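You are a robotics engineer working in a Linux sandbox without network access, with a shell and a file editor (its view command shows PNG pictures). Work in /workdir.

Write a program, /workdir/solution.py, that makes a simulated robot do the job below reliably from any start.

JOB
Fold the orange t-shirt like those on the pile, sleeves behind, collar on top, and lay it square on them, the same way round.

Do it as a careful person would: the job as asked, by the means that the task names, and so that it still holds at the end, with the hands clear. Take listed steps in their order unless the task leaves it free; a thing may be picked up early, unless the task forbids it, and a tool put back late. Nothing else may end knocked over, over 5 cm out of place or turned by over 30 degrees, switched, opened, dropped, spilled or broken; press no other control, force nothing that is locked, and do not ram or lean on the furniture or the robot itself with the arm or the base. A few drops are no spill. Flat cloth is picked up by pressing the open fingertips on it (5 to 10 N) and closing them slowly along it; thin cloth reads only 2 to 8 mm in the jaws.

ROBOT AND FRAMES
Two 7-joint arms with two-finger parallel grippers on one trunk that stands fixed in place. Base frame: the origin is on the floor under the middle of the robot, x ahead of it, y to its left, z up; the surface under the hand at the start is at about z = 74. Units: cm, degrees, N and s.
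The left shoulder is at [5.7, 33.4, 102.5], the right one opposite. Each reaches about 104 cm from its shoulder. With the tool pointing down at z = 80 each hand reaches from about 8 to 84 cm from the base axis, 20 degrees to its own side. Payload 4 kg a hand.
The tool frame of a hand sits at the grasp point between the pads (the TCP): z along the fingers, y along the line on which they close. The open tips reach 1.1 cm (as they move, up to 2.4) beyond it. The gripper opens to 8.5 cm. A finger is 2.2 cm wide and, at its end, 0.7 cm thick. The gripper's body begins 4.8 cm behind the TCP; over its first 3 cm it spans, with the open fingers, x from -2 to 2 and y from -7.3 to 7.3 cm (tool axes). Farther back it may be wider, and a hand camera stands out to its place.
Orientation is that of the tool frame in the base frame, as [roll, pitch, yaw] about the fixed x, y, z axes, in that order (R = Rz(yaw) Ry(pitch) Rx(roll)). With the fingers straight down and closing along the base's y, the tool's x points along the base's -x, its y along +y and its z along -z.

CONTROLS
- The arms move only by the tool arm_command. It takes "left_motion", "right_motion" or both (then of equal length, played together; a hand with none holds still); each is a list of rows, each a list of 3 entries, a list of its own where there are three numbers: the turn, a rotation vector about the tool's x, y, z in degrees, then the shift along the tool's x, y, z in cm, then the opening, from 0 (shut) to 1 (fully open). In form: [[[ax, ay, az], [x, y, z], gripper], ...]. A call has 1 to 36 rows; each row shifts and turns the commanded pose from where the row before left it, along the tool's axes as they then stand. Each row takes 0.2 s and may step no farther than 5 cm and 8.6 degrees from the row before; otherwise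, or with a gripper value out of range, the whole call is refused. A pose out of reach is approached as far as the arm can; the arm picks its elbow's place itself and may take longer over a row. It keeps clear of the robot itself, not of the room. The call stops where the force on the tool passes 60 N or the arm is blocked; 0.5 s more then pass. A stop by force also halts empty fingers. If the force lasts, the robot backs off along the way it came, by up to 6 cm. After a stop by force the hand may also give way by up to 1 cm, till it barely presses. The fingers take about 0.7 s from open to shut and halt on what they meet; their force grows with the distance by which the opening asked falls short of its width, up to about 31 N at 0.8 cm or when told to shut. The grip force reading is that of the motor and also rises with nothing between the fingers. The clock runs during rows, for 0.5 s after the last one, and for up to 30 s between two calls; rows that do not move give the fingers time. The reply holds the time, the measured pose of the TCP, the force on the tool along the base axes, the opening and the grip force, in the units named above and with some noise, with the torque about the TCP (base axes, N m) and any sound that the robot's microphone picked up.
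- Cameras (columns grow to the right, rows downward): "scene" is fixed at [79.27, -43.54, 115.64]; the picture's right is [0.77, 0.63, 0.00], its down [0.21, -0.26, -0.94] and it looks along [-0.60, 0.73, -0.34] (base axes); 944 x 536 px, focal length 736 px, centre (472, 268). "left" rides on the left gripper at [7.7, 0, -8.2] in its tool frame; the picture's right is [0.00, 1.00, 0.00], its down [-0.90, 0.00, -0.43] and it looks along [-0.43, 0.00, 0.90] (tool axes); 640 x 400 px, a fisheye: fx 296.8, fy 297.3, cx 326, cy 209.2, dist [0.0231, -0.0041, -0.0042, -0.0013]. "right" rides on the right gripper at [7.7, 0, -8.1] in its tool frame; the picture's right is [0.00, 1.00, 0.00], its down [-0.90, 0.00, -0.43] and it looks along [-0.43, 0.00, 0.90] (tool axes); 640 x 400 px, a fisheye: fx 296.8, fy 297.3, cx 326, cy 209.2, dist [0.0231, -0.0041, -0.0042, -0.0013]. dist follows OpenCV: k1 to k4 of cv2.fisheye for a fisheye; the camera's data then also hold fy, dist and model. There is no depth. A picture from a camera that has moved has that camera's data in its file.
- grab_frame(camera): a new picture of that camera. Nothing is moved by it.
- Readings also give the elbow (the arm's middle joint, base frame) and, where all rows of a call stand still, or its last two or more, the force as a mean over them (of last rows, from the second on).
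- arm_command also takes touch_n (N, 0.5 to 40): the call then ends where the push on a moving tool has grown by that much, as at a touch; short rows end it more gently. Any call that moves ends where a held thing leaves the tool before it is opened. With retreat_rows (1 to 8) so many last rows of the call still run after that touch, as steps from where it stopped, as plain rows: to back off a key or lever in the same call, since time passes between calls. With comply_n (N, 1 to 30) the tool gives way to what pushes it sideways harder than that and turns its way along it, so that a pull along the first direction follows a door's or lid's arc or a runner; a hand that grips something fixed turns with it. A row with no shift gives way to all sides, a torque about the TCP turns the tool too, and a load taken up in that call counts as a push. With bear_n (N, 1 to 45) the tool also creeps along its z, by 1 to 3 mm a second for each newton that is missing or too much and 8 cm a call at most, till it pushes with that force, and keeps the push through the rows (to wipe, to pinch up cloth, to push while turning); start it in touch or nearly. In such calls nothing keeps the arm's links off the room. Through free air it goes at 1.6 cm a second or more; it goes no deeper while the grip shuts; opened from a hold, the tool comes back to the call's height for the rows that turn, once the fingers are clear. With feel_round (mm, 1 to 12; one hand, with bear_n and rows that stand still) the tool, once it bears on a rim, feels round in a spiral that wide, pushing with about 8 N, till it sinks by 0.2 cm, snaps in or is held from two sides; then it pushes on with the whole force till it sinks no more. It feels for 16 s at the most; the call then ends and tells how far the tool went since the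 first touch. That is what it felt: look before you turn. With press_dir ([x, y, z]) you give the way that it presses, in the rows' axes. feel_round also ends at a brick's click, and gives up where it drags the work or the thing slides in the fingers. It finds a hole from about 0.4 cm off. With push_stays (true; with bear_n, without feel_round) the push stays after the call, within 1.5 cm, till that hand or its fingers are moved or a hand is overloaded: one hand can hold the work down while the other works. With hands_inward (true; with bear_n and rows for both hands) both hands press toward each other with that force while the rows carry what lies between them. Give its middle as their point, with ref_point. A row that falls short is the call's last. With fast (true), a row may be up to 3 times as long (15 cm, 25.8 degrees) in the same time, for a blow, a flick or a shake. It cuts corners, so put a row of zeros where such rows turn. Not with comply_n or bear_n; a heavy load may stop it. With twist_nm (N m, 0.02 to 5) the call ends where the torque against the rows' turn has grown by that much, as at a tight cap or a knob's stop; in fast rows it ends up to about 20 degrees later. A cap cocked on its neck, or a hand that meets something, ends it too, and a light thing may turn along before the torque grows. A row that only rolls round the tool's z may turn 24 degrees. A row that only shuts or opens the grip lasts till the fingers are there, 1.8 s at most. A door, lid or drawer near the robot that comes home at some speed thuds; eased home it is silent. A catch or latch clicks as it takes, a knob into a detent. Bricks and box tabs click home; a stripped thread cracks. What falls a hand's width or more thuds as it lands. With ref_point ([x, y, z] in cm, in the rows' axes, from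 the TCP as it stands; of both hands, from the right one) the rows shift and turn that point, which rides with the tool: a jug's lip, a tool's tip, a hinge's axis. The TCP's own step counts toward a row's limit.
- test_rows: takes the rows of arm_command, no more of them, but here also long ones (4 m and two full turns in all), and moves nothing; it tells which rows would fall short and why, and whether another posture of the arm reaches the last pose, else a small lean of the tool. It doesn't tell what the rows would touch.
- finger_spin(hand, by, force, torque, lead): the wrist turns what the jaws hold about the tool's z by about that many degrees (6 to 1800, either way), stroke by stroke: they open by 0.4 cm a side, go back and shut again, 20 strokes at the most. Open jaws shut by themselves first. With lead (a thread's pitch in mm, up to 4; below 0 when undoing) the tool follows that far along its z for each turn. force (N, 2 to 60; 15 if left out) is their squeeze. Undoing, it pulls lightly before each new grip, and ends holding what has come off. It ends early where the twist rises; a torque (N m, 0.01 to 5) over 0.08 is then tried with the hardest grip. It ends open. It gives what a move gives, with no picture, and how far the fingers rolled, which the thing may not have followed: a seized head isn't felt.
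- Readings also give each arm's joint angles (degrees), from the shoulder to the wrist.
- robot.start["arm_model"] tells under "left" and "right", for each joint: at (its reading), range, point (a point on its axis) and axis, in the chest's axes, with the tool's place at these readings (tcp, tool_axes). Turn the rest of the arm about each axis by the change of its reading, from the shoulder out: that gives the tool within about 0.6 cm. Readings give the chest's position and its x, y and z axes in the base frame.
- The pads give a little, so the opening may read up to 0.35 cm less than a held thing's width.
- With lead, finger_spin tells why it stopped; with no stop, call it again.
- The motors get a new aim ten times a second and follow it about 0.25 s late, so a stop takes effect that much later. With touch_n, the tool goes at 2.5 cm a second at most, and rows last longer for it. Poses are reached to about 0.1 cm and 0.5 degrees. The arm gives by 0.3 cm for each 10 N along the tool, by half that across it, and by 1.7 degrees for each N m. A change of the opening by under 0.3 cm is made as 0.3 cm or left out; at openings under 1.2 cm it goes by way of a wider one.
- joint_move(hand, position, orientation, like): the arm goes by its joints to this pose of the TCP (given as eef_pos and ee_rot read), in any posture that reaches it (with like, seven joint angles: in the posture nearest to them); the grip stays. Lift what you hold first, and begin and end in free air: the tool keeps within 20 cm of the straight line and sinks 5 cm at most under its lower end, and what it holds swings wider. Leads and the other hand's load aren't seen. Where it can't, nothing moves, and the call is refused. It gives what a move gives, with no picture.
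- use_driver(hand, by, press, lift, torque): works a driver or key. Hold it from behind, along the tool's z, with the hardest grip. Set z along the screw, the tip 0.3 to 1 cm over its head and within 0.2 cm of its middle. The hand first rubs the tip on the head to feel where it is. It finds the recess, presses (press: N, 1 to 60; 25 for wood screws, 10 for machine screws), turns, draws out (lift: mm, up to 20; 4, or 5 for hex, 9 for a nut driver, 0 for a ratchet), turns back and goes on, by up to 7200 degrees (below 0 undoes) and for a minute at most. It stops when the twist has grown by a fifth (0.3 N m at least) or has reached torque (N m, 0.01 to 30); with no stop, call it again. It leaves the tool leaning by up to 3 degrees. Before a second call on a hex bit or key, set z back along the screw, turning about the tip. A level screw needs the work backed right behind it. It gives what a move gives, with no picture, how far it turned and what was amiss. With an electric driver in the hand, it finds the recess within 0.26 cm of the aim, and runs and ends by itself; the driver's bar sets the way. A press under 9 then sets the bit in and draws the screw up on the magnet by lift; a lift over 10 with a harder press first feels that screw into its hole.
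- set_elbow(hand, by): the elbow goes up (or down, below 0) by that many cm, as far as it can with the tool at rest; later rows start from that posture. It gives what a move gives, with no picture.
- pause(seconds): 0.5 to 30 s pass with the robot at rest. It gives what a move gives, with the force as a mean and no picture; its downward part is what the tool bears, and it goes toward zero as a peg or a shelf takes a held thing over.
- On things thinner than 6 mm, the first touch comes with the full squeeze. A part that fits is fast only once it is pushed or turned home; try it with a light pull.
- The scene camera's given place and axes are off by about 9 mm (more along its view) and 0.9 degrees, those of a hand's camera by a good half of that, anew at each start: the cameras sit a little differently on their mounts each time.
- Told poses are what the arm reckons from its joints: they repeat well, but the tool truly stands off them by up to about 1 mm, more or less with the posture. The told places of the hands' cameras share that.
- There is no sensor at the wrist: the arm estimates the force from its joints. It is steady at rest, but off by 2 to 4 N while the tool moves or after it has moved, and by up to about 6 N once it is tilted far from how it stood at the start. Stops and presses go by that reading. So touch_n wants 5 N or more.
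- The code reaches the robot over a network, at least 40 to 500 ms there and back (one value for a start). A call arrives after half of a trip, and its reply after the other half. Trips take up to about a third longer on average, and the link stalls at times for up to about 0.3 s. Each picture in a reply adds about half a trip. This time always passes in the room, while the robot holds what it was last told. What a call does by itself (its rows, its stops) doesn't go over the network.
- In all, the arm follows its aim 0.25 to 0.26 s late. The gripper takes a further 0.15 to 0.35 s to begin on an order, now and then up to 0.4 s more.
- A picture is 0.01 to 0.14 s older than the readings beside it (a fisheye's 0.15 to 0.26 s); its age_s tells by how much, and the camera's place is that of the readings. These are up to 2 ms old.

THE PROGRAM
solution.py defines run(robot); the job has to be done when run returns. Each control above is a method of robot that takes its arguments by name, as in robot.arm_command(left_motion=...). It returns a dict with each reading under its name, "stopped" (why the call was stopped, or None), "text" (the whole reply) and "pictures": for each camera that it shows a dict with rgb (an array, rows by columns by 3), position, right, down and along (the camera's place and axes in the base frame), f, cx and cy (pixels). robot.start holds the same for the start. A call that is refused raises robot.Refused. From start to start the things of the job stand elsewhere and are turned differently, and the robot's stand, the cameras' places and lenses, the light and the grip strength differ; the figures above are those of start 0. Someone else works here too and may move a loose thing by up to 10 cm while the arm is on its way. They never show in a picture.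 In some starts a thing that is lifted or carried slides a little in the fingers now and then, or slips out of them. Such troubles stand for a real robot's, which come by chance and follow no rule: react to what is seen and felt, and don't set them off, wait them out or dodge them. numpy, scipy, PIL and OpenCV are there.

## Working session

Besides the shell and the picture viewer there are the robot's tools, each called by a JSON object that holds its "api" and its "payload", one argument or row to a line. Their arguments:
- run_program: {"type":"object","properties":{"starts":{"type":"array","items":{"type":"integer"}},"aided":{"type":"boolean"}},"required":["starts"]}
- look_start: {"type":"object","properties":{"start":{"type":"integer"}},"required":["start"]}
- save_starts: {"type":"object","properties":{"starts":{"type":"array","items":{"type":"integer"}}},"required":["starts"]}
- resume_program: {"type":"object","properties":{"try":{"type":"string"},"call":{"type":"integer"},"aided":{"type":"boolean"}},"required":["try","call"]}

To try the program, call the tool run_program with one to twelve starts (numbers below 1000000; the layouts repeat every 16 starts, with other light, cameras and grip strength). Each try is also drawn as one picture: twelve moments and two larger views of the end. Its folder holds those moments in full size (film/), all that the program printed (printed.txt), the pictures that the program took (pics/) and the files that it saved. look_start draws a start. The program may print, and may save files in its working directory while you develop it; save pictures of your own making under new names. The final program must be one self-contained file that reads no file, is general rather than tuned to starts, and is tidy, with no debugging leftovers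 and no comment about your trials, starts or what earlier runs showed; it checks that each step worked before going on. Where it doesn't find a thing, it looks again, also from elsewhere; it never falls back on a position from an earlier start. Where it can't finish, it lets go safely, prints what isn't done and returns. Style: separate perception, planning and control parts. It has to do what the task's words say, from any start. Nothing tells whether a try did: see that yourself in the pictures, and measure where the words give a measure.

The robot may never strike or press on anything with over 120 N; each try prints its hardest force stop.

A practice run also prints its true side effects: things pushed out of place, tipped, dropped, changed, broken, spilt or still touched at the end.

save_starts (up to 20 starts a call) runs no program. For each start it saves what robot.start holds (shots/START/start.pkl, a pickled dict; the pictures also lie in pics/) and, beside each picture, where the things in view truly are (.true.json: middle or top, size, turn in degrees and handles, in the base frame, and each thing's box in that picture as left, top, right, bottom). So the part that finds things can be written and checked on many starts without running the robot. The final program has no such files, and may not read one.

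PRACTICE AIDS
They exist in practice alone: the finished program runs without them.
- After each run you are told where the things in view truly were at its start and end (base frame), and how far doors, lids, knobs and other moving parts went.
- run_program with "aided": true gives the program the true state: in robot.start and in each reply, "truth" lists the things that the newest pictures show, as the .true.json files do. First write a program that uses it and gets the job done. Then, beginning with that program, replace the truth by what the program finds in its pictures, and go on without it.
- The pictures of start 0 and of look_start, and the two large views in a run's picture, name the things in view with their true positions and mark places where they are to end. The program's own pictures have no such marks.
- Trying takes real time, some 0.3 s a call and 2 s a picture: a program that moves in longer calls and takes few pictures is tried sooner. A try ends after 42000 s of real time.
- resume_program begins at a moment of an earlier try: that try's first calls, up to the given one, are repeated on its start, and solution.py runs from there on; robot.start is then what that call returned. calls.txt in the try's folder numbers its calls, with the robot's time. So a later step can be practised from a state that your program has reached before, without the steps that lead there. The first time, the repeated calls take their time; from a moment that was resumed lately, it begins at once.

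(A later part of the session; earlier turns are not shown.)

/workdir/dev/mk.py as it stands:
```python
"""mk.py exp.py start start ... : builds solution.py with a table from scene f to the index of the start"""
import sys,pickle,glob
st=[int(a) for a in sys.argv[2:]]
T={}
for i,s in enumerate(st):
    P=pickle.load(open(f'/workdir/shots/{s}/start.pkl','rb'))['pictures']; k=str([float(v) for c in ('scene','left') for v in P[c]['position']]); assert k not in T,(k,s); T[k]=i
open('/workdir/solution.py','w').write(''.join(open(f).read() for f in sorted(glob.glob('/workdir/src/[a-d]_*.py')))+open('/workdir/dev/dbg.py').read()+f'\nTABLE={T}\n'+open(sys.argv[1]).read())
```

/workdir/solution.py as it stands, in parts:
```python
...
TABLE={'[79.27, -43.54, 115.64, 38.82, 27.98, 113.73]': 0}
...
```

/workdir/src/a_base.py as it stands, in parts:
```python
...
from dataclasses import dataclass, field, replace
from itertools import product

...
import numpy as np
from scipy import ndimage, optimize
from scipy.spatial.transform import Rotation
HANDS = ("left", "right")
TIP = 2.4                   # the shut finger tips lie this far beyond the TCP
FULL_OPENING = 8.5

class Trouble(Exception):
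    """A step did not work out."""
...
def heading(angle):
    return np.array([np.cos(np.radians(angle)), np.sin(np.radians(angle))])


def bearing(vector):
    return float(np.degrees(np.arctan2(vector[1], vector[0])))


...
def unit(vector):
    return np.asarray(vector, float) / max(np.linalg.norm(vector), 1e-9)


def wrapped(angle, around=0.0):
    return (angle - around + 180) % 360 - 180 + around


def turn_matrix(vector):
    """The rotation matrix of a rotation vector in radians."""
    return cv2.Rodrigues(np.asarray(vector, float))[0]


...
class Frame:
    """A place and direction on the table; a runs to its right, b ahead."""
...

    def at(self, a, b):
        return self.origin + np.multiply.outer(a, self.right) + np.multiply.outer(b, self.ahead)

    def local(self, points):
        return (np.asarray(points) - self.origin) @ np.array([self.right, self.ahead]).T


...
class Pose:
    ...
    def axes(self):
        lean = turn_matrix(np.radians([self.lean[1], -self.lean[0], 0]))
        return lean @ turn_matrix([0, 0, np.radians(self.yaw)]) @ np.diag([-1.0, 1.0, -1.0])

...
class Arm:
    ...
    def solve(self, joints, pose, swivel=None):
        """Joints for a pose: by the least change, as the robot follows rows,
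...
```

View /tmp/b.png

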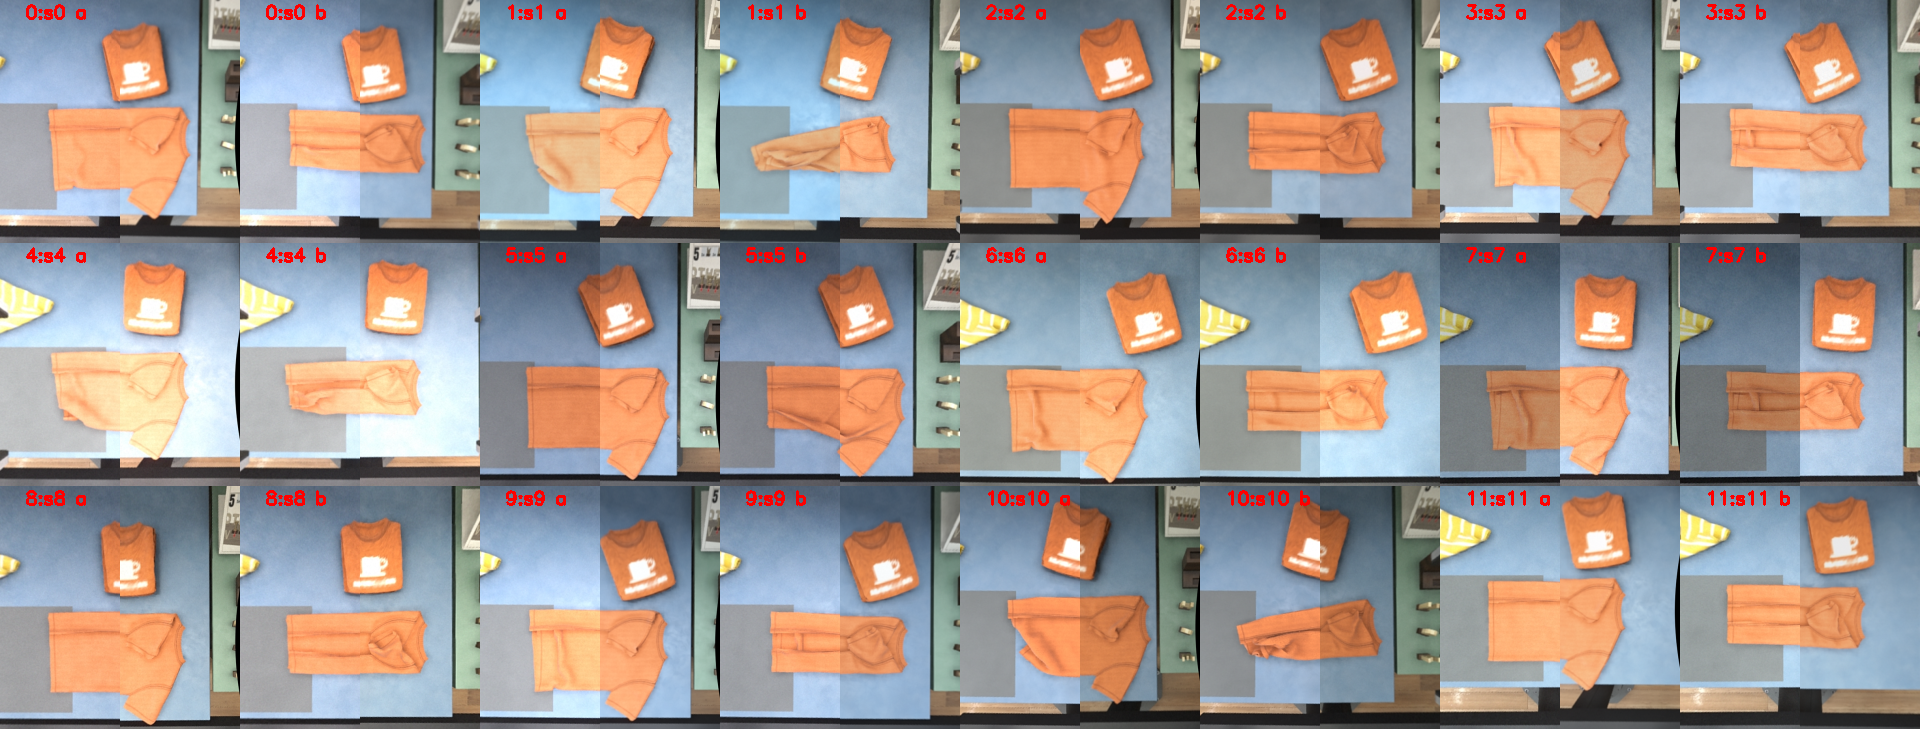

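View /tmp/a.png

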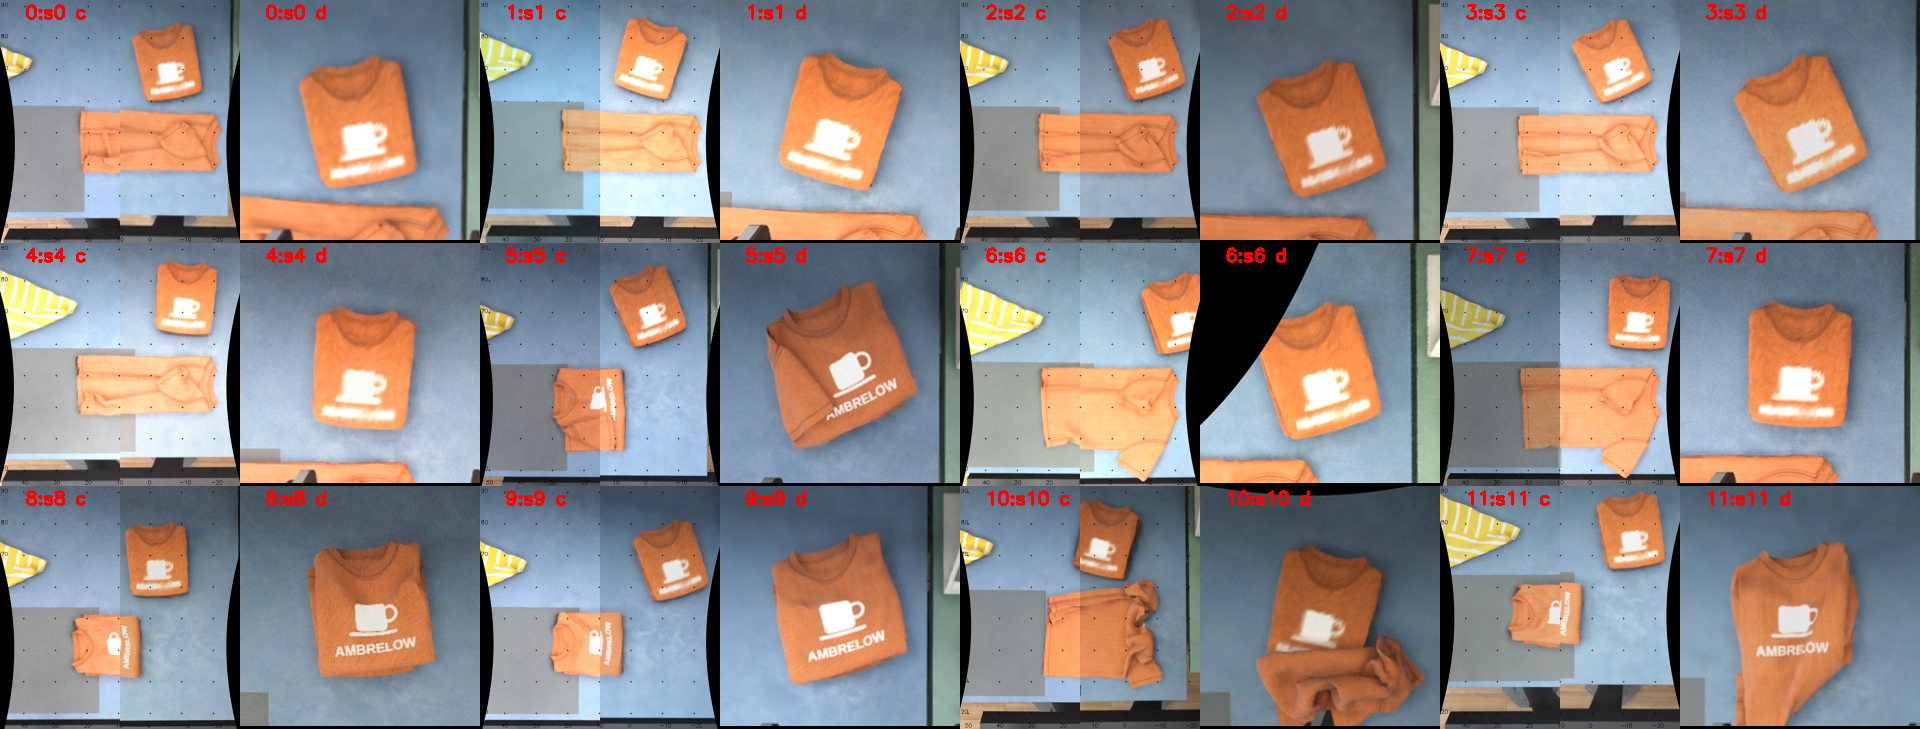

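```bash
cd /workdir; cat runs/011_start4/pics/006_right.json | head -50; cat dev/view.py; cat > src/b_see.py <<'EOF'


# -------------------------------------------------------------- perception

CELL = 1 / 6                # the size of a pixel in a top view
MAP_X, MAP_Y = 100.0, 60.0  # the far left corner of a top view
MAP_SHAPE = (540, 720)


def places(pixels):
    """Places on the table for (column, row) pixels of a top view."""
    return np.array([MAP_X, MAP_Y]) - CELL * np.asarray(pixels, float)[..., ::-1]


GRID = places(np.stack(np.meshgrid(np.arange(MAP_SHAPE[1]), np.arange(MAP_SHAPE[0])), -1))


class Photo:
    """A fisheye picture from a hand's camera."""

    def __init__(self, hand, picture):
        self.hand, self.rgb = hand, picture["rgb"]
        self.told_position = np.array(picture["position"])
        self.told_axes = Rotation.from_matrix(
            np.array([picture[axis] for axis in ("right", "down", "along")]).T).as_matrix()
        self.focal = np.array([picture["f"], picture["fy"]])
        self.centre = np.array([picture["cx"], picture["cy"]])
        self.distortion = np.r_[1.0, picture["dist"]]
        self.remount(np.zeros(6))

    def remount(self, error):
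        """Corrects the camera's pose by a shift and a turn along its own axes."""
        self.position = self.told_position + self.told_axes @ error[:3]
        self.axes = self.told_axes @ turn_matrix(np.radians(error[3:]))

    def sight(self, points, z):
        """The lines of sight to places at height z, in the camera's axes."""
        return (np.concatenate([points, np.full_like(points[..., :1], z)], -1) - self.position) @ self.axes

    def top_view(self, z):
        """The picture as laid on the plane at height z, and how well it shows each place."""
        sight = self.sight(GRID, z)
        aside = np.hypot(sight[..., 0], sight[..., 1]) + 1e-9
        angle = np.arctan2(aside, sight[..., 2])
        radius = angle * np.polynomial.polynomial.polyval(angle ** 2, self.distortion)
        across, down = sight[..., 0] * radius / aside, sight[..., 1] * radius / aside
        columns, rows = (self.centre[k] + self.focal[k] * along for k, along in enumerate((across, down)))
        image = cv2.remap(self.rgb, columns.astype(np.float32), rows.astype(np.float32), cv2.INTER_LINEAR)
        clear_of_fingers = (down < 0.08) | ((np.abs(across) < 0.22) & (down < 0.5))
        usable = (rows > 2) & (radius < 0.98) & clear_of_fingers
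        steepness = (self.position[2] - z) / np.linalg.norm(sight, axis=-1)
        return image, usable * steepness
EOF
cat > dev/pv.py <<'EOF'
import sys,glob,json,re,os,pickle,numpy as np,cv2,types
def lib():
    m=types.ModuleType('sol'); sys.modules['sol']=m
    exec(compile(''.join(open(f).read() for f in sorted(glob.glob('/workdir/src/[a-d]_*.py'))),'sol','exec'),m.__dict__); return m
S=lib()
def load(f):
    j=json.load(open(f[:-4]+'.json')); j['rgb']=cv2.imread(f)[...,::-1].copy(); return j
def photos(d,pat=''):
    out=[]
    for f in sorted(glob.glob(f'/workdir/runs/{d}/pics/*.png')):
        b=os.path.basename(f)
        if 'scene' in b or not re.search(pat,b): continue
        p=S.Photo('left' if 'left' in b else 'right',load(f)); p.name=b[:-4]; out.append(p)
    return out
def tile(ims,n):
    h=max(i.shape[0] for i in ims); w=max(i.shape[1] for i in ims)
    ims=[np.pad(i if i.ndim==3 else np.dstack([i]*3),((0,h-i.shape[0]),(0,w-i.shape[1]),(0,0))) for i in ims]
    while len(ims)%n: ims.append(np.zeros_like(ims[0]))
    return np.vstack([np.hstack(ims[i:i+n]) for i in range(0,len(ims),n)])
def show(ims,n,f='/tmp/a.png'): cv2.imwrite(f,tile(ims,n)[...,::-1])
def px(p): return ((np.array([S.MAP_X,S.MAP_Y])-np.asarray(p)[...,:2])/S.CELL)[...,::-1]
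def crop(im,x,y,k=1):
    a=px([x[1],y[1]]).astype(int); b=px([x[0],y[0]]).astype(int)
    return cv2.resize(im[max(a[1],0):b[1],max(a[0],0):b[0]],None,fx=k,fy=k,interpolation=cv2.INTER_CUBIC)
EOF
cat > /tmp/t.py <<'EOF'
import sys; sys.path.insert(0,'/workdir/dev')
from pv import *
P=photos('011_start4')[:8]
ims=[]
for p in P:
    im,w=p.top_view(74.5); im=im.copy(); im[w==0]//=3; ims.append(cv2.resize(im,None,fx=.65,fy=.65,interpolation=cv2.INTER_AREA))
show(ims,4)
EOF
python3 /tmp/t.py
```

```text
{"position": [38.04, -15.98, 116.34], "right": [1.0, -0.0007, -0.0033], "down": [-0.0003, -0.9914, 0.1311], "along": [-0.0034, -0.1311, -0.9914], "f": 296.8, "cx": 326.0, "cy": 209.2, "fy": 297.3, "dist": [0.0231, -0.0041, -0.0042, -0.0013], "model": "fisheye", "age_s": 0.2}import sys,json,cv2,numpy as np,glob
sys.path.insert(0,'/workdir/dev')
from lib import *
def load(f):
    p=json.load(open(f[:-4]+'.json')); p['rgb']=cv2.imread(f)[...,::-1].copy(); return p
def grid(im,x,y,res,st=10):
    im=im.copy()
    for X in range(int(np.ceil(x[0]/st))*st,int(x[1])+1,st):
        r=int((x[1]-X)*res); cv2.putText(im,str(X),(2,r-2),0,.45,(0,0,0),1)
        for Y in range(int(np.ceil(y[0]/st))*st,int(y[1])+1,st):
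            c=int((y[1]-Y)*res); cv2.drawMarker(im,(c,r),(0,0,0),0,6)
    for Y in range(int(np.ceil(y[0]/st))*st,int(y[1])+1,st):
        c=int((y[1]-Y)*res); cv2.putText(im,str(Y),(c+2,12),0,.45,(0,0,0),1)
    return im
def save(f,rgb): cv2.imwrite(f,np.ascontiguousarray(rgb[...,::-1]))
def tile(ims,n):
    h=max(i.shape[0] for i in ims); w=max(i.shape[1] for i in ims)
    ims=[np.pad(i,((0,h-i.shape[0]),(0,w-i.shape[1]),(0,0))) for i in ims]
    while len(ims)%n: ims.append(np.zeros_like(ims[0]))
    return np.vstack([np.hstack(ims[i:i+n]) for i in range(0,len(ims),n)])
```

View /tmp/a.png

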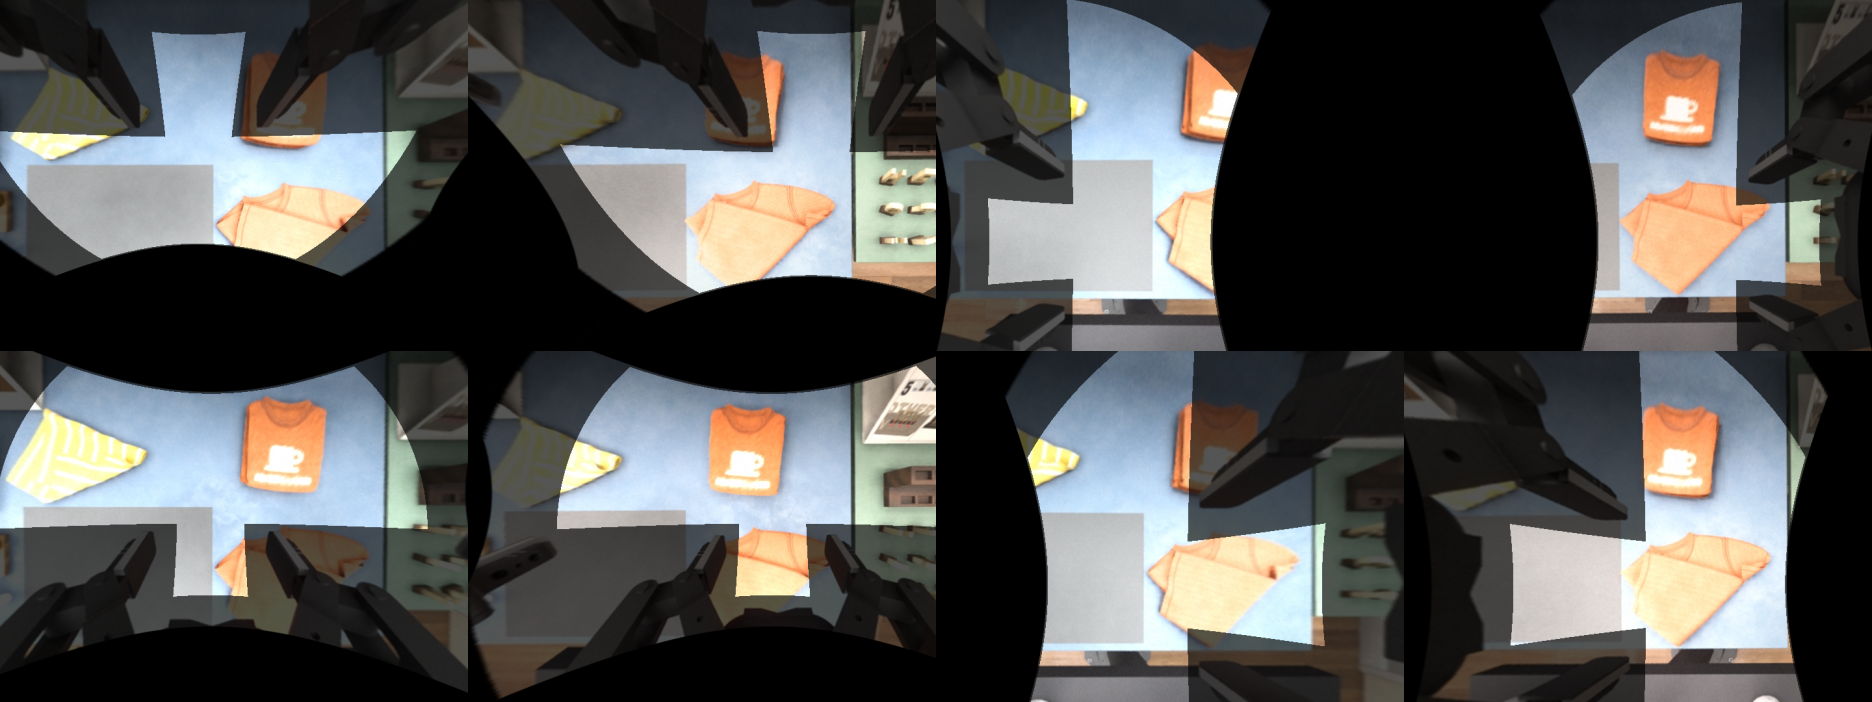

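```bash
cd /workdir; cat >> src/b_see.py <<'EOF'


def matched_sights(photos):
    """Pairs of lines of sight (photo, line, photo, line) that show the same spot."""
    sift, spots = cv2.SIFT_create(contrastThreshold=0.012), []
    for photo in photos:
        image, quality = photo.top_view(TABLE)
        usable = cv2.erode(np.uint8(quality > 0.6), np.ones((13, 13)))
        found, looks = sift.detectAndCompute(cv2.cvtColor(image, cv2.COLOR_RGB2GRAY), usable)
        spots.append((places([spot.pt for spot in found]), looks) if len(found) > 1 else None)
    pairs = []
    for first, second in combinations(range(len(photos)), 2):
        if spots[first] is None or spots[second] is None:
            continue
        (here, own), (there, other) = spots[first], spots[second]
        for best, next_best in cv2.BFMatcher().knnMatch(own, other, k=2):
            one, two = here[best.queryIdx], there[best.trainIdx]
            if best.distance < 0.7 * next_best.distance and np.linalg.norm(one - two) < 6:
                pairs.append((first, unit(photos[first].sight(one, TABLE)),
                              second, unit(photos[second].sight(two, TABLE))))
    return pairs


def mount_errors(photos):
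    """How each camera sits on its mount: so that lines of sight to the same spot meet."""
    pairs = matched_sights(photos)
    if len(pairs) < 60:
        raise Trouble("the pictures have too little in common to align the cameras")
    first, one, second, two = map(np.array, zip(*pairs))

    def gaps(errors):
        for photo in photos:
            photo.remount(errors.reshape(2, 6)[HANDS.index(photo.hand)])
        position, axes = np.array([p.position for p in photos]), np.array([p.axes for p in photos])
        ray, other = np.einsum("nij,nj->ni", axes[first], one), np.einsum("nij,nj->ni", axes[second], two)
        base = position[second] - position[first]
        normal = np.cross(ray, other)
        normal /= np.linalg.norm(normal, axis=1)[:, None] + 1e-9
        return np.r_[(base * normal).sum(1) / 0.12, errors / 0.6]

    errors = np.zeros(12)
    for scale in (5.0, 1.0):
        errors = optimize.least_squares(gaps, errors, loss="cauchy", f_scale=scale).x
    mount_errors.res=gaps(errors)[:-12]*.12
    return dict(zip(HANDS, errors.reshape(2, 6)))
EOF
sed -i 's/^from itertools import product/from itertools import combinations, product/; s/^FULL_OPENING = 8.5/TABLE = 74.0                # the height of the table top/' src/a_base.py
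sed -i 's/TABLE={T}/VARIANTS={T}/' dev/mk.py
cat > /tmp/t.py <<'EOF'
import sys,time; sys.path.insert(0,'/workdir/dev')
from pv import *
np.set_printoptions(precision=2,suppress=True,linewidth=150)
for s in (4,5,6,10,13):
  for sel in ([0,1,2,3,4,5,6,7],[0,1,2,3,4,5],[2,3,4,5,6,7],[0,1,2,3,6,7]):
    P=photos(f'011_start{s}'); P=[P[i] for i in sel]; t=time.time()
    e=S.mount_errors(P); r=S.mount_errors.res
    print(s,len(r),np.median(abs(r)).round(3),e['left'],e['right'],round(time.time()-t,1))
EOF
python3 /tmp/t.py
```

```text
4 457 0.078 [ 0.01  0.51  0.24 -0.71  0.17 -0.09] [-0.09  0.22 -1.18 -0.18 -0.15  0.43] 1.1
4 183 0.07 [ 0.04  0.52  0.32 -0.63  0.1  -0.1 ] [-0.22  0.29 -1.06 -0.01 -0.01  0.49] 0.7
4 303 0.069 [ 0.01  0.5   0.27 -0.75  0.16 -0.08] [-0.11  0.21 -1.15 -0.2  -0.11  0.4 ] 0.8
4 271 0.105 [-0.6   1.08 -0.14 -0.17  0.9   0.35] [-0.11  0.25 -1.3  -0.19 -0.16  0.63] 0.8
5 593 0.062 [ 0.36 -0.17  0.59  0.32  0.07  0.1 ] [ 0.03 -0.09  0.24 -0.6   0.12  0.  ] 1.0
5 324 0.048 [ 0.31 -0.37  0.5  -0.06  0.14  0.21] [-0.04 -0.07  0.44 -0.51  0.22  0.03] 0.7
5 394 0.061 [ 0.38 -0.08  0.47  0.44  0.07  0.09] [ 0.1  -0.12  0.06 -0.68  0.06 -0.03] 0.7
5 333 0.055 [ 0.33 -0.29  0.92  0.35  0.1   0.13] [ 0.05 -0.26  0.56 -0.64  0.03  0.24] 0.7
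6 531 0.067 [-0.16 -0.44 -0.51 -0.34 -0.2  -0.58] [ 0.12 -0.23  0.98  0.36 -0.41  0.25] 1.0
6 275 0.059 [-0.11 -0.37 -0.6  -0.29 -0.23 -0.55] [ 0.18 -0.01  0.91  0.65 -0.5   0.23] 0.7
6 273 0.07 [-0.28 -0.55 -0.62 -0.53 -0.09 -0.55] [ 0.12 -0.29  0.86  0.23 -0.4   0.21] 0.6
6 264 0.089 [-0.95 -0.04 -1.01 -0.16  0.67 -0.11] [ 0.11 -0.31  0.74  0.13 -0.42  0.34] 0.7
10 575 0.052 [ 0.21 -0.36  0.08 -0.26 -0.25 -0.6 ] [ 0.21  0.48 -0.63 -0.01 -0.22  0.58] 0.9
10 246 0.047 [ 0.22 -0.25 -0.13 -0.14 -0.24 -0.55] [ 0.32  0.59 -0.79  0.1  -0.33  0.53] 0.7
10 464 0.045 [ 0.18 -0.31  0.23 -0.14 -0.21 -0.65] [ 0.23  0.42 -0.55 -0.1  -0.24  0.55] 0.6
10 304 0.062 [ 0.21 -0.22 -0.24 -0.24 -0.28 -0.55] [ 0.11  0.63 -0.73  0.11 -0.16  0.87] 0.7
13 649 0.063 [-0.11  0.34 -0.77  0.34 -0.1  -0.32] [ 0.39  0.06  0.39 -0.12 -0.15 -0.07] 0.8
13 325 0.061 [ 0.08  0.4  -0.69  0.45 -0.24 -0.46] [ 0.34 -0.04  0.44 -0.2  -0.08  0.05] 0.7
13 350 0.06 [-0.15  0.16 -0.6   0.08 -0.09 -0.42] [ 0.37  0.02  0.61 -0.08 -0.15 -0.04] 0.7
13 394 0.069 [-0.16  0.48 -0.98  0.41 -0.13 -0.09] [ 0.36  0.11  0.26 -0.1  -0.19  0.22] 0.7
```

```bash
cd /workdir; cat > /tmp/t.py <<'EOF'
import sys,time; sys.path.insert(0,'/workdir/dev')
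from pv import *
ims=[]
for s in (4,5,13):
    P=photos(f'011_start{s}')[:8]; e=S.mount_errors(P)
    T=eval(open(f'/workdir/runs/011_start{s}/log.txt').readline()); t=T['shirt']; c=t['centre']
    for i in (7,3):
        im,w=P[i].top_view(75.); k=2
        x=(c[0]-20,c[0]+20); y=(c[1]-26,c[1]+24); o=px([x[1],y[1]]).astype(int); im=crop(im,x,y,k)
        g=cv2.cvtColor(im,cv2.COLOR_RGB2GRAY).astype(np.float32); d=g-cv2.GaussianBlur(g,(0,0),12); im=np.clip(im*.8+d[...,None]*3,0,255).astype(np.uint8)
        for p in t['own_corners']+[t['neck']]:
            q=(px(p)-o+.5)*k; cv2.circle(im,tuple(q.astype(int)),3,(0,0,255),-1)
        ims.append(im)
show([ims[i] for i in (0,2,4,1,3,5)],3)
EOF
python3 /tmp/t.py
```

```text
(no output)
```

View /tmp/a.png

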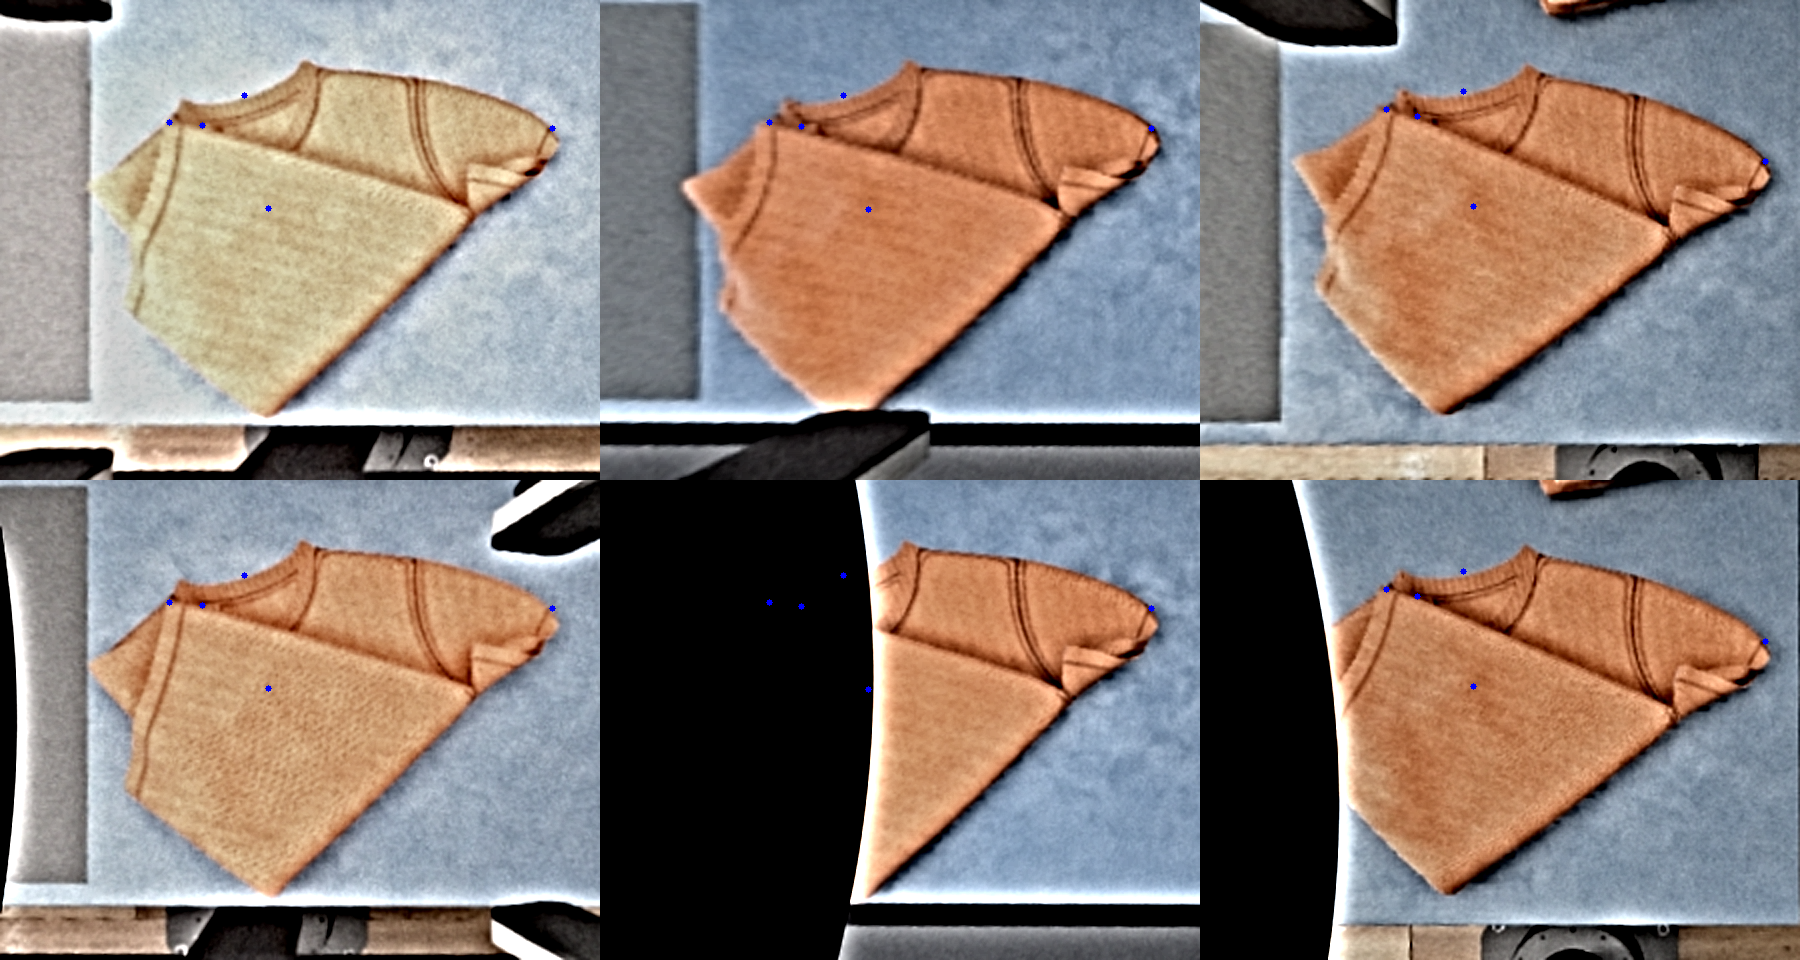

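```bash
cd /workdir; python3 - <<'EOF'
s=open('src/b_see.py').read()
s=s.replace("    mount_errors.res=gaps(errors)[:-12]*.12\n","")
s=s.replace("""        steepness = (self.position[2] - z) / np.linalg.norm(sight, axis=-1)
        return image, usable * steepness
""","""        feather = np.minimum(cv2.distanceTransform(np.uint8(usable), cv2.DIST_L2, 3) * CELL / 2, 1)
        steepness = (self.position[2] - z) / np.linalg.norm(sight, axis=-1)
        return image, feather ** 0.1 * steepness
""")
s+='''

def disc(radius):
    size = 2 * round(radius / CELL) + 1
    return cv2.getStructuringElement(cv2.MORPH_ELLIPSE, (size, size))


def pieces(mask, least):
    """The connected parts of a mask with at least that area, largest first."""
    labels, count = ndimage.label(cv2.morphologyEx(np.uint8(mask), cv2.MORPH_OPEN, disc(0.35)))
    areas = np.bincount(labels.ravel(), minlength=count + 1)[1:] * CELL ** 2
    return [labels == k + 1 for k in np.argsort(-areas) if areas[k] >= least]


class TopView:
    """Photos merged on a level plane, each place from the steepest view of it."""

    def __init__(self, photos, z):
        images, qualities = map(np.array, zip(*(photo.top_view(z) for photo in photos)))
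        weights = qualities[..., None] ** 30
        self.seen = qualities.max(0) > 0.4
        self.rgb = np.float32((images * weights).sum(0) / (weights.sum(0) + 1e-30))
        red, green, blue = cv2.split(cv2.GaussianBlur(self.rgb, (0, 0), 0.8) + 1)
        warmth = (red - blue) / (red + blue)
        self.orange = self.seen & (warmth > 0.13) & ((red - green) / (red + green) > 0.045)
        self.blue = self.seen & (warmth < -0.03) & (blue > green) & (blue > 70)


class Shape:
    """A piece of cloth as seen from above."""

    def __init__(self, mask):
        self.mask = ndimage.binary_fill_holes(mask)
        self.points = GRID[self.mask]
        self.centre = self.points.mean(0)
        self.area = len(self.points) * CELL ** 2
        self.motif = GRID[self.mask & ~mask]

    def extent(self, frame, start=-np.inf, end=np.inf):
        """How far it reaches to the frame's right, between two values of b."""
        a, b = frame.local(self.points).T
        within = a[(b >= start) & (b <= end)]
        if not len(within):
            raise Trouble("the shirt is not where it should be")
        return within.max()

    def edge(self, frame, start, end):
        """Its edge on the frame's right as a frame, and how far that is from straight."""
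        b = np.arange(start, end, 0.5) + 0.25
        a = np.array([self.extent(frame, at - 0.25, at + 0.25) for at in b])
        slope, offset = stats.siegelslopes(a, b)[:2]
        line = Frame(frame.at(offset + slope * b.mean(), b.mean()), frame.angle - np.degrees(np.arctan(slope)))
        return line, np.abs(a - offset - slope * b).max()

    def tip(self, angle, depth=1.5):
        """Its farthest point in a direction, centred on the last bit of cloth."""
        frame = Frame(self.centre, angle)
        a, b = frame.local(self.points).T
        return frame.at(a[b > b.max() - depth].mean(), b.max())

    def box(self, angle):
        """The rectangle along its straight edges; the collar lies toward angle."""
        frame = Frame(self.centre, angle)
        for _ in range(3):
            right, ahead, left, back = (self.extent(frame.turned(turn)) for turn in (0, 90, 180, 270))
            sides = [self.edge(frame, -back + 2, ahead - 4)[0],
                     self.edge(frame.turned(180), -ahead + 4, back - 2)[0].turned(-180)]
            foot = self.edge(frame.turned(-90), -left + 3, right - 3)[0].turned(90)
            frame = Frame(frame.origin, np.mean([line.angle for line in (*sides, foot)]))
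        right, left = (frame.local(side.origin)[0] for side in sides)
        back, ahead = frame.local(foot.origin)[1], self.extent(frame.turned(90))
        return Box(Frame(frame.at((right + left) / 2, (ahead + back) / 2), frame.angle), right - left, ahead - back)


@dataclass
class Box:
    """A folded shirt: its middle, with the collar ahead, and its size."""
    frame: Frame
    width: float
    length: float

    @property
    def corners(self):
        return self.frame.at(np.array([1, 1, -1, -1]) * self.width / 2, np.array([1, -1, -1, 1]) * self.length / 2)


@dataclass
class Table:
    """The table's near and right edges."""
    near: float
    right: float

    def cloths(self, view):
        inside = (GRID[..., 0] > self.near + 0.2) & (GRID[..., 1] > self.right - 1)
        return [Shape(mask) for mask in pieces(view.orange & inside, 150)]


def find_table(photos):
    view = TopView(photos, TABLE)
    tops = pieces(view.blue, 600)
    if not tops:
        raise Trouble("the table is not in view")
    top = tops[0]
    near = np.where(top, GRID[..., 0], np.inf).min(0)[top.any(0)]
    right = np.where(top, GRID[..., 1], np.inf).min(1)[top.any(1)]
    return Table(np.percentile(near, 25), np.percentile(right, 30))


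def is_pile(shape):
    """Whether a shape is a folded shirt with its print up."""
    (_, size, _) = cv2.minAreaRect(np.float32(shape.points))
    return len(shape.motif) * CELL ** 2 > 15 and shape.area > 0.8 * size[0] * size[1] and max(size) < 36


def find_pile(photos, table):
    """The pile's top shirt and its height, from all the photos that show the whole of it."""
    rough = [shape for shape in table.cloths(TopView(photos, TABLE + 3)) if is_pile(shape)]
    if not rough:
        raise Trouble("the pile is not in view")
    rough = max(rough, key=lambda shape: shape.centre[0])
    whole, gram, moment = [], np.zeros((3, 3)), np.zeros(3)
    for photo in photos:
        view = TopView([photo], TABLE + 3)
        for shape in table.cloths(view):
            if np.linalg.norm(shape.centre - rough.centre) < 6 and is_pile(shape) and view.seen[rough.mask].all():
                ray = unit(np.r_[shape.motif.mean(0), TABLE + 3] - photo.position)
                across = np.eye(3) - np.outer(ray, ray)
                whole, gram, moment = whole + [photo], gram + across, moment + across @ photo.position
    if np.linalg.eigvalsh(gram)[0] < 0.05:
        raise Trouble("the pile is not seen from two sides")
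    motif = np.linalg.solve(gram, moment)
    common = np.all([TopView([photo], motif[2] - 0.7).orange for photo in whole], 0)
    top = Shape(pieces(common & ndimage.binary_dilation(rough.mask, iterations=15), 0)[0])
    return top.box(bearing(top.centre - motif[:2])), motif[2]


@dataclass
class Heap:
    """The shirt as it was left: its lower part is turned over the chest at a slant.
    hem is the corner on top, facing along its side edge; sleeve is the bare sleeve's tip."""
    shape: Shape
    hem: Frame
    sleeve: np.ndarray


def longest_crease(view, shape):
    """The longest straight dark line inside a shape."""
    grey = cv2.GaussianBlur(view.rgb[..., 1], (0, 0), 0.8)
    darkness = cv2.morphologyEx(grey, cv2.MORPH_BLACKHAT, disc(0.8)) / (grey + 20)
    inner = cv2.erode(np.uint8(shape.mask), disc(1.0)) > 0
    dark = inner & (darkness > np.percentile(darkness[inner], 88))
    points, weights = GRID[dark], darkness[dark]
    best = 0, None
    for angle in range(180):
        counts, edges = np.histogram(points @ heading(angle - 90), np.arange(-120, 120, 0.2))
        counts = np.convolve(counts, np.ones(3), "same")
        if counts.max() > best[0]:
            best = counts.max(), Frame(heading(angle - 90) * (edges[counts.argmax()] + 0.1), angle)
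    line = best[1]
    for _ in range(3):
        a, b = line.local(points).T
        near = np.abs(a) < 0.5
        slope, offset = np.polyfit(b[near], a[near], 1, w=weights[near])
        line = Frame(line.at(offset, 0), line.angle - np.degrees(np.arctan(slope)))
    return line, len(np.unique(b[near].round()))


def find_heap(photos, table):
    view = TopView(photos, TABLE + 1)
    shapes = [shape for shape in table.cloths(view) if not is_pile(shape)]
    if not shapes or not view.seen[ndimage.binary_dilation(shapes[0].mask, iterations=4)].all():
        raise Trouble("the loose shirt is not wholly in view")
    shape = shapes[0]
    line, length = longest_crease(view, shape)
    if length < 14:
        raise Trouble("the shirt shows no turned-over side edge")
    if line.local(shape.centre)[0] > 0:
        line = line.turned(180)
    corner = line.at(0, shape.extent(line.turned(90), 0.1, 0.5))
    return Heap(shape, Frame(corner, line.angle), shape.tip(line.angle + 196))
'''
open('src/b_see.py','w').write(s)
s=open('src/a_base.py').read()
s=s.replace("from scipy import ndimage, optimize","from scipy import ndimage, optimize, stats")
s=s.replace('''    def at(self, a, b):''','''    def turned(self, by):
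        return Frame(self.origin, self.angle + by)

    def at(self, a, b):''')
open('src/a_base.py','w').write(s)
EOF
cat > /tmp/t.py <<'EOF'
import sys,time; sys.path.insert(0,'/workdir/dev')
from pv import *
np.set_printoptions(precision=2,suppress=True,linewidth=150)
ims=[]
for s in (4,5,6,10,13):
    P=photos(f'011_start{s}')[:8]; e=S.mount_errors(P); t0=time.time()
    T=eval(open(f'/workdir/runs/011_start{s}/log.txt').readline()); t=T['shirt']; p=T['pile']
    tb=S.find_table(P); box,z=S.find_pile(P,tb); h=S.find_heap(P,tb)
    f=S.Frame(np.array(p['centre'][:2]),p['yaw']+90)
    print(s,tb,'pile',f.local(box.frame.origin),round(S.wrapped(box.frame.angle-f.angle),1),np.array([box.width,box.length,z]))
    N=np.array(t['neck'][:2]); C=np.array(t['own_corners'])[:,:2]
    a=S.bearing(C[2]-N)-S.bearing([49.6-51.7,-20-5.7]); R=S.turn_matrix([0,0,np.radians(a)])[:2,:2]; g=lambda q:N+R@(np.array(q)-[51.7,5.7])
    print('   hem',h.hem.local(C[1]),round(S.wrapped(h.hem.angle-a),1),'gl',h.hem.local(g([47.7,9.4])),'gr',S.Frame(h.sleeve,h.hem.angle+16).local(g([47.9,-20.1])),round(time.time()-t0,1))
    v=S.TopView(P,75); im=v.rgb.astype(np.uint8); im[v.blue]=im[v.blue]*[.7,.7,1]
    for sh in tb.cloths(v): cv2.drawContours(im,cv2.findContours(np.uint8(sh.mask),0,1)[0],-1,(0,0,0),1)
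    cv2.polylines(im,[px(box.corners).round().astype(int)],True,(255,0,0)); cv2.line(im,*[tuple(px(h.hem.at(0,k)).round().astype(int)) for k in (0,-25)],(255,0,0)); cv2.circle(im,tuple(px(h.sleeve).astype(int)),3,(255,0,0))
    ims.append(cv2.resize(im,None,fx=.85,fy=.85,interpolation=cv2.INTER_AREA))
show(ims,3)
EOF
python3 /tmp/t.py
```

```text
4 Table(near=np.float64(23.16666666666667), right=np.float64(-39.0)) pile [-0.07 -0.25] 1.1 [17.72 21.67 78.01]
   hem [-0.9 -0.4] 74.5 gl [-1.84 -3.2 ] gr [-0.22  0.36] 1.6
5 Table(near=np.float64(18.16666666666667), right=np.float64(-19.0)) pile [-0.23  0.  ] -1.2 [17.81 22.18 77.23]
   hem [-0.96 -0.35] 74.1 gl [-1.77 -3.11] gr [-0.23  0.44] 1.6
6 Table(near=np.float64(17.833333333333343), right=np.float64(-39.0)) pile [-0.06 -0.13] 0.3 [18.46 22.52 76.98]
   hem [-0.57 -0.54] 74.7 gl [-1.59 -3.39] gr [-0.35  0.38] 1.5
10 Table(near=np.float64(23.0), right=np.float64(-19.0)) pile [-0.07 -0.1 ] 0.2 [17.9  22.1  77.45]
   hem [-0.8  -0.27] 74.6 gl [-1.65 -3.08] gr [-0.32  0.52] 1.8
13 Table(near=np.float64(28.0), right=np.float64(-28.849999999999994)) pile [-0.17 -0.19] -0.8 [18.63 22.01 77.86]
   hem [-0.66 -0.76] 75.4 gl [-1.59 -3.5 ] gr [-0.37  0.49] 1.6
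```

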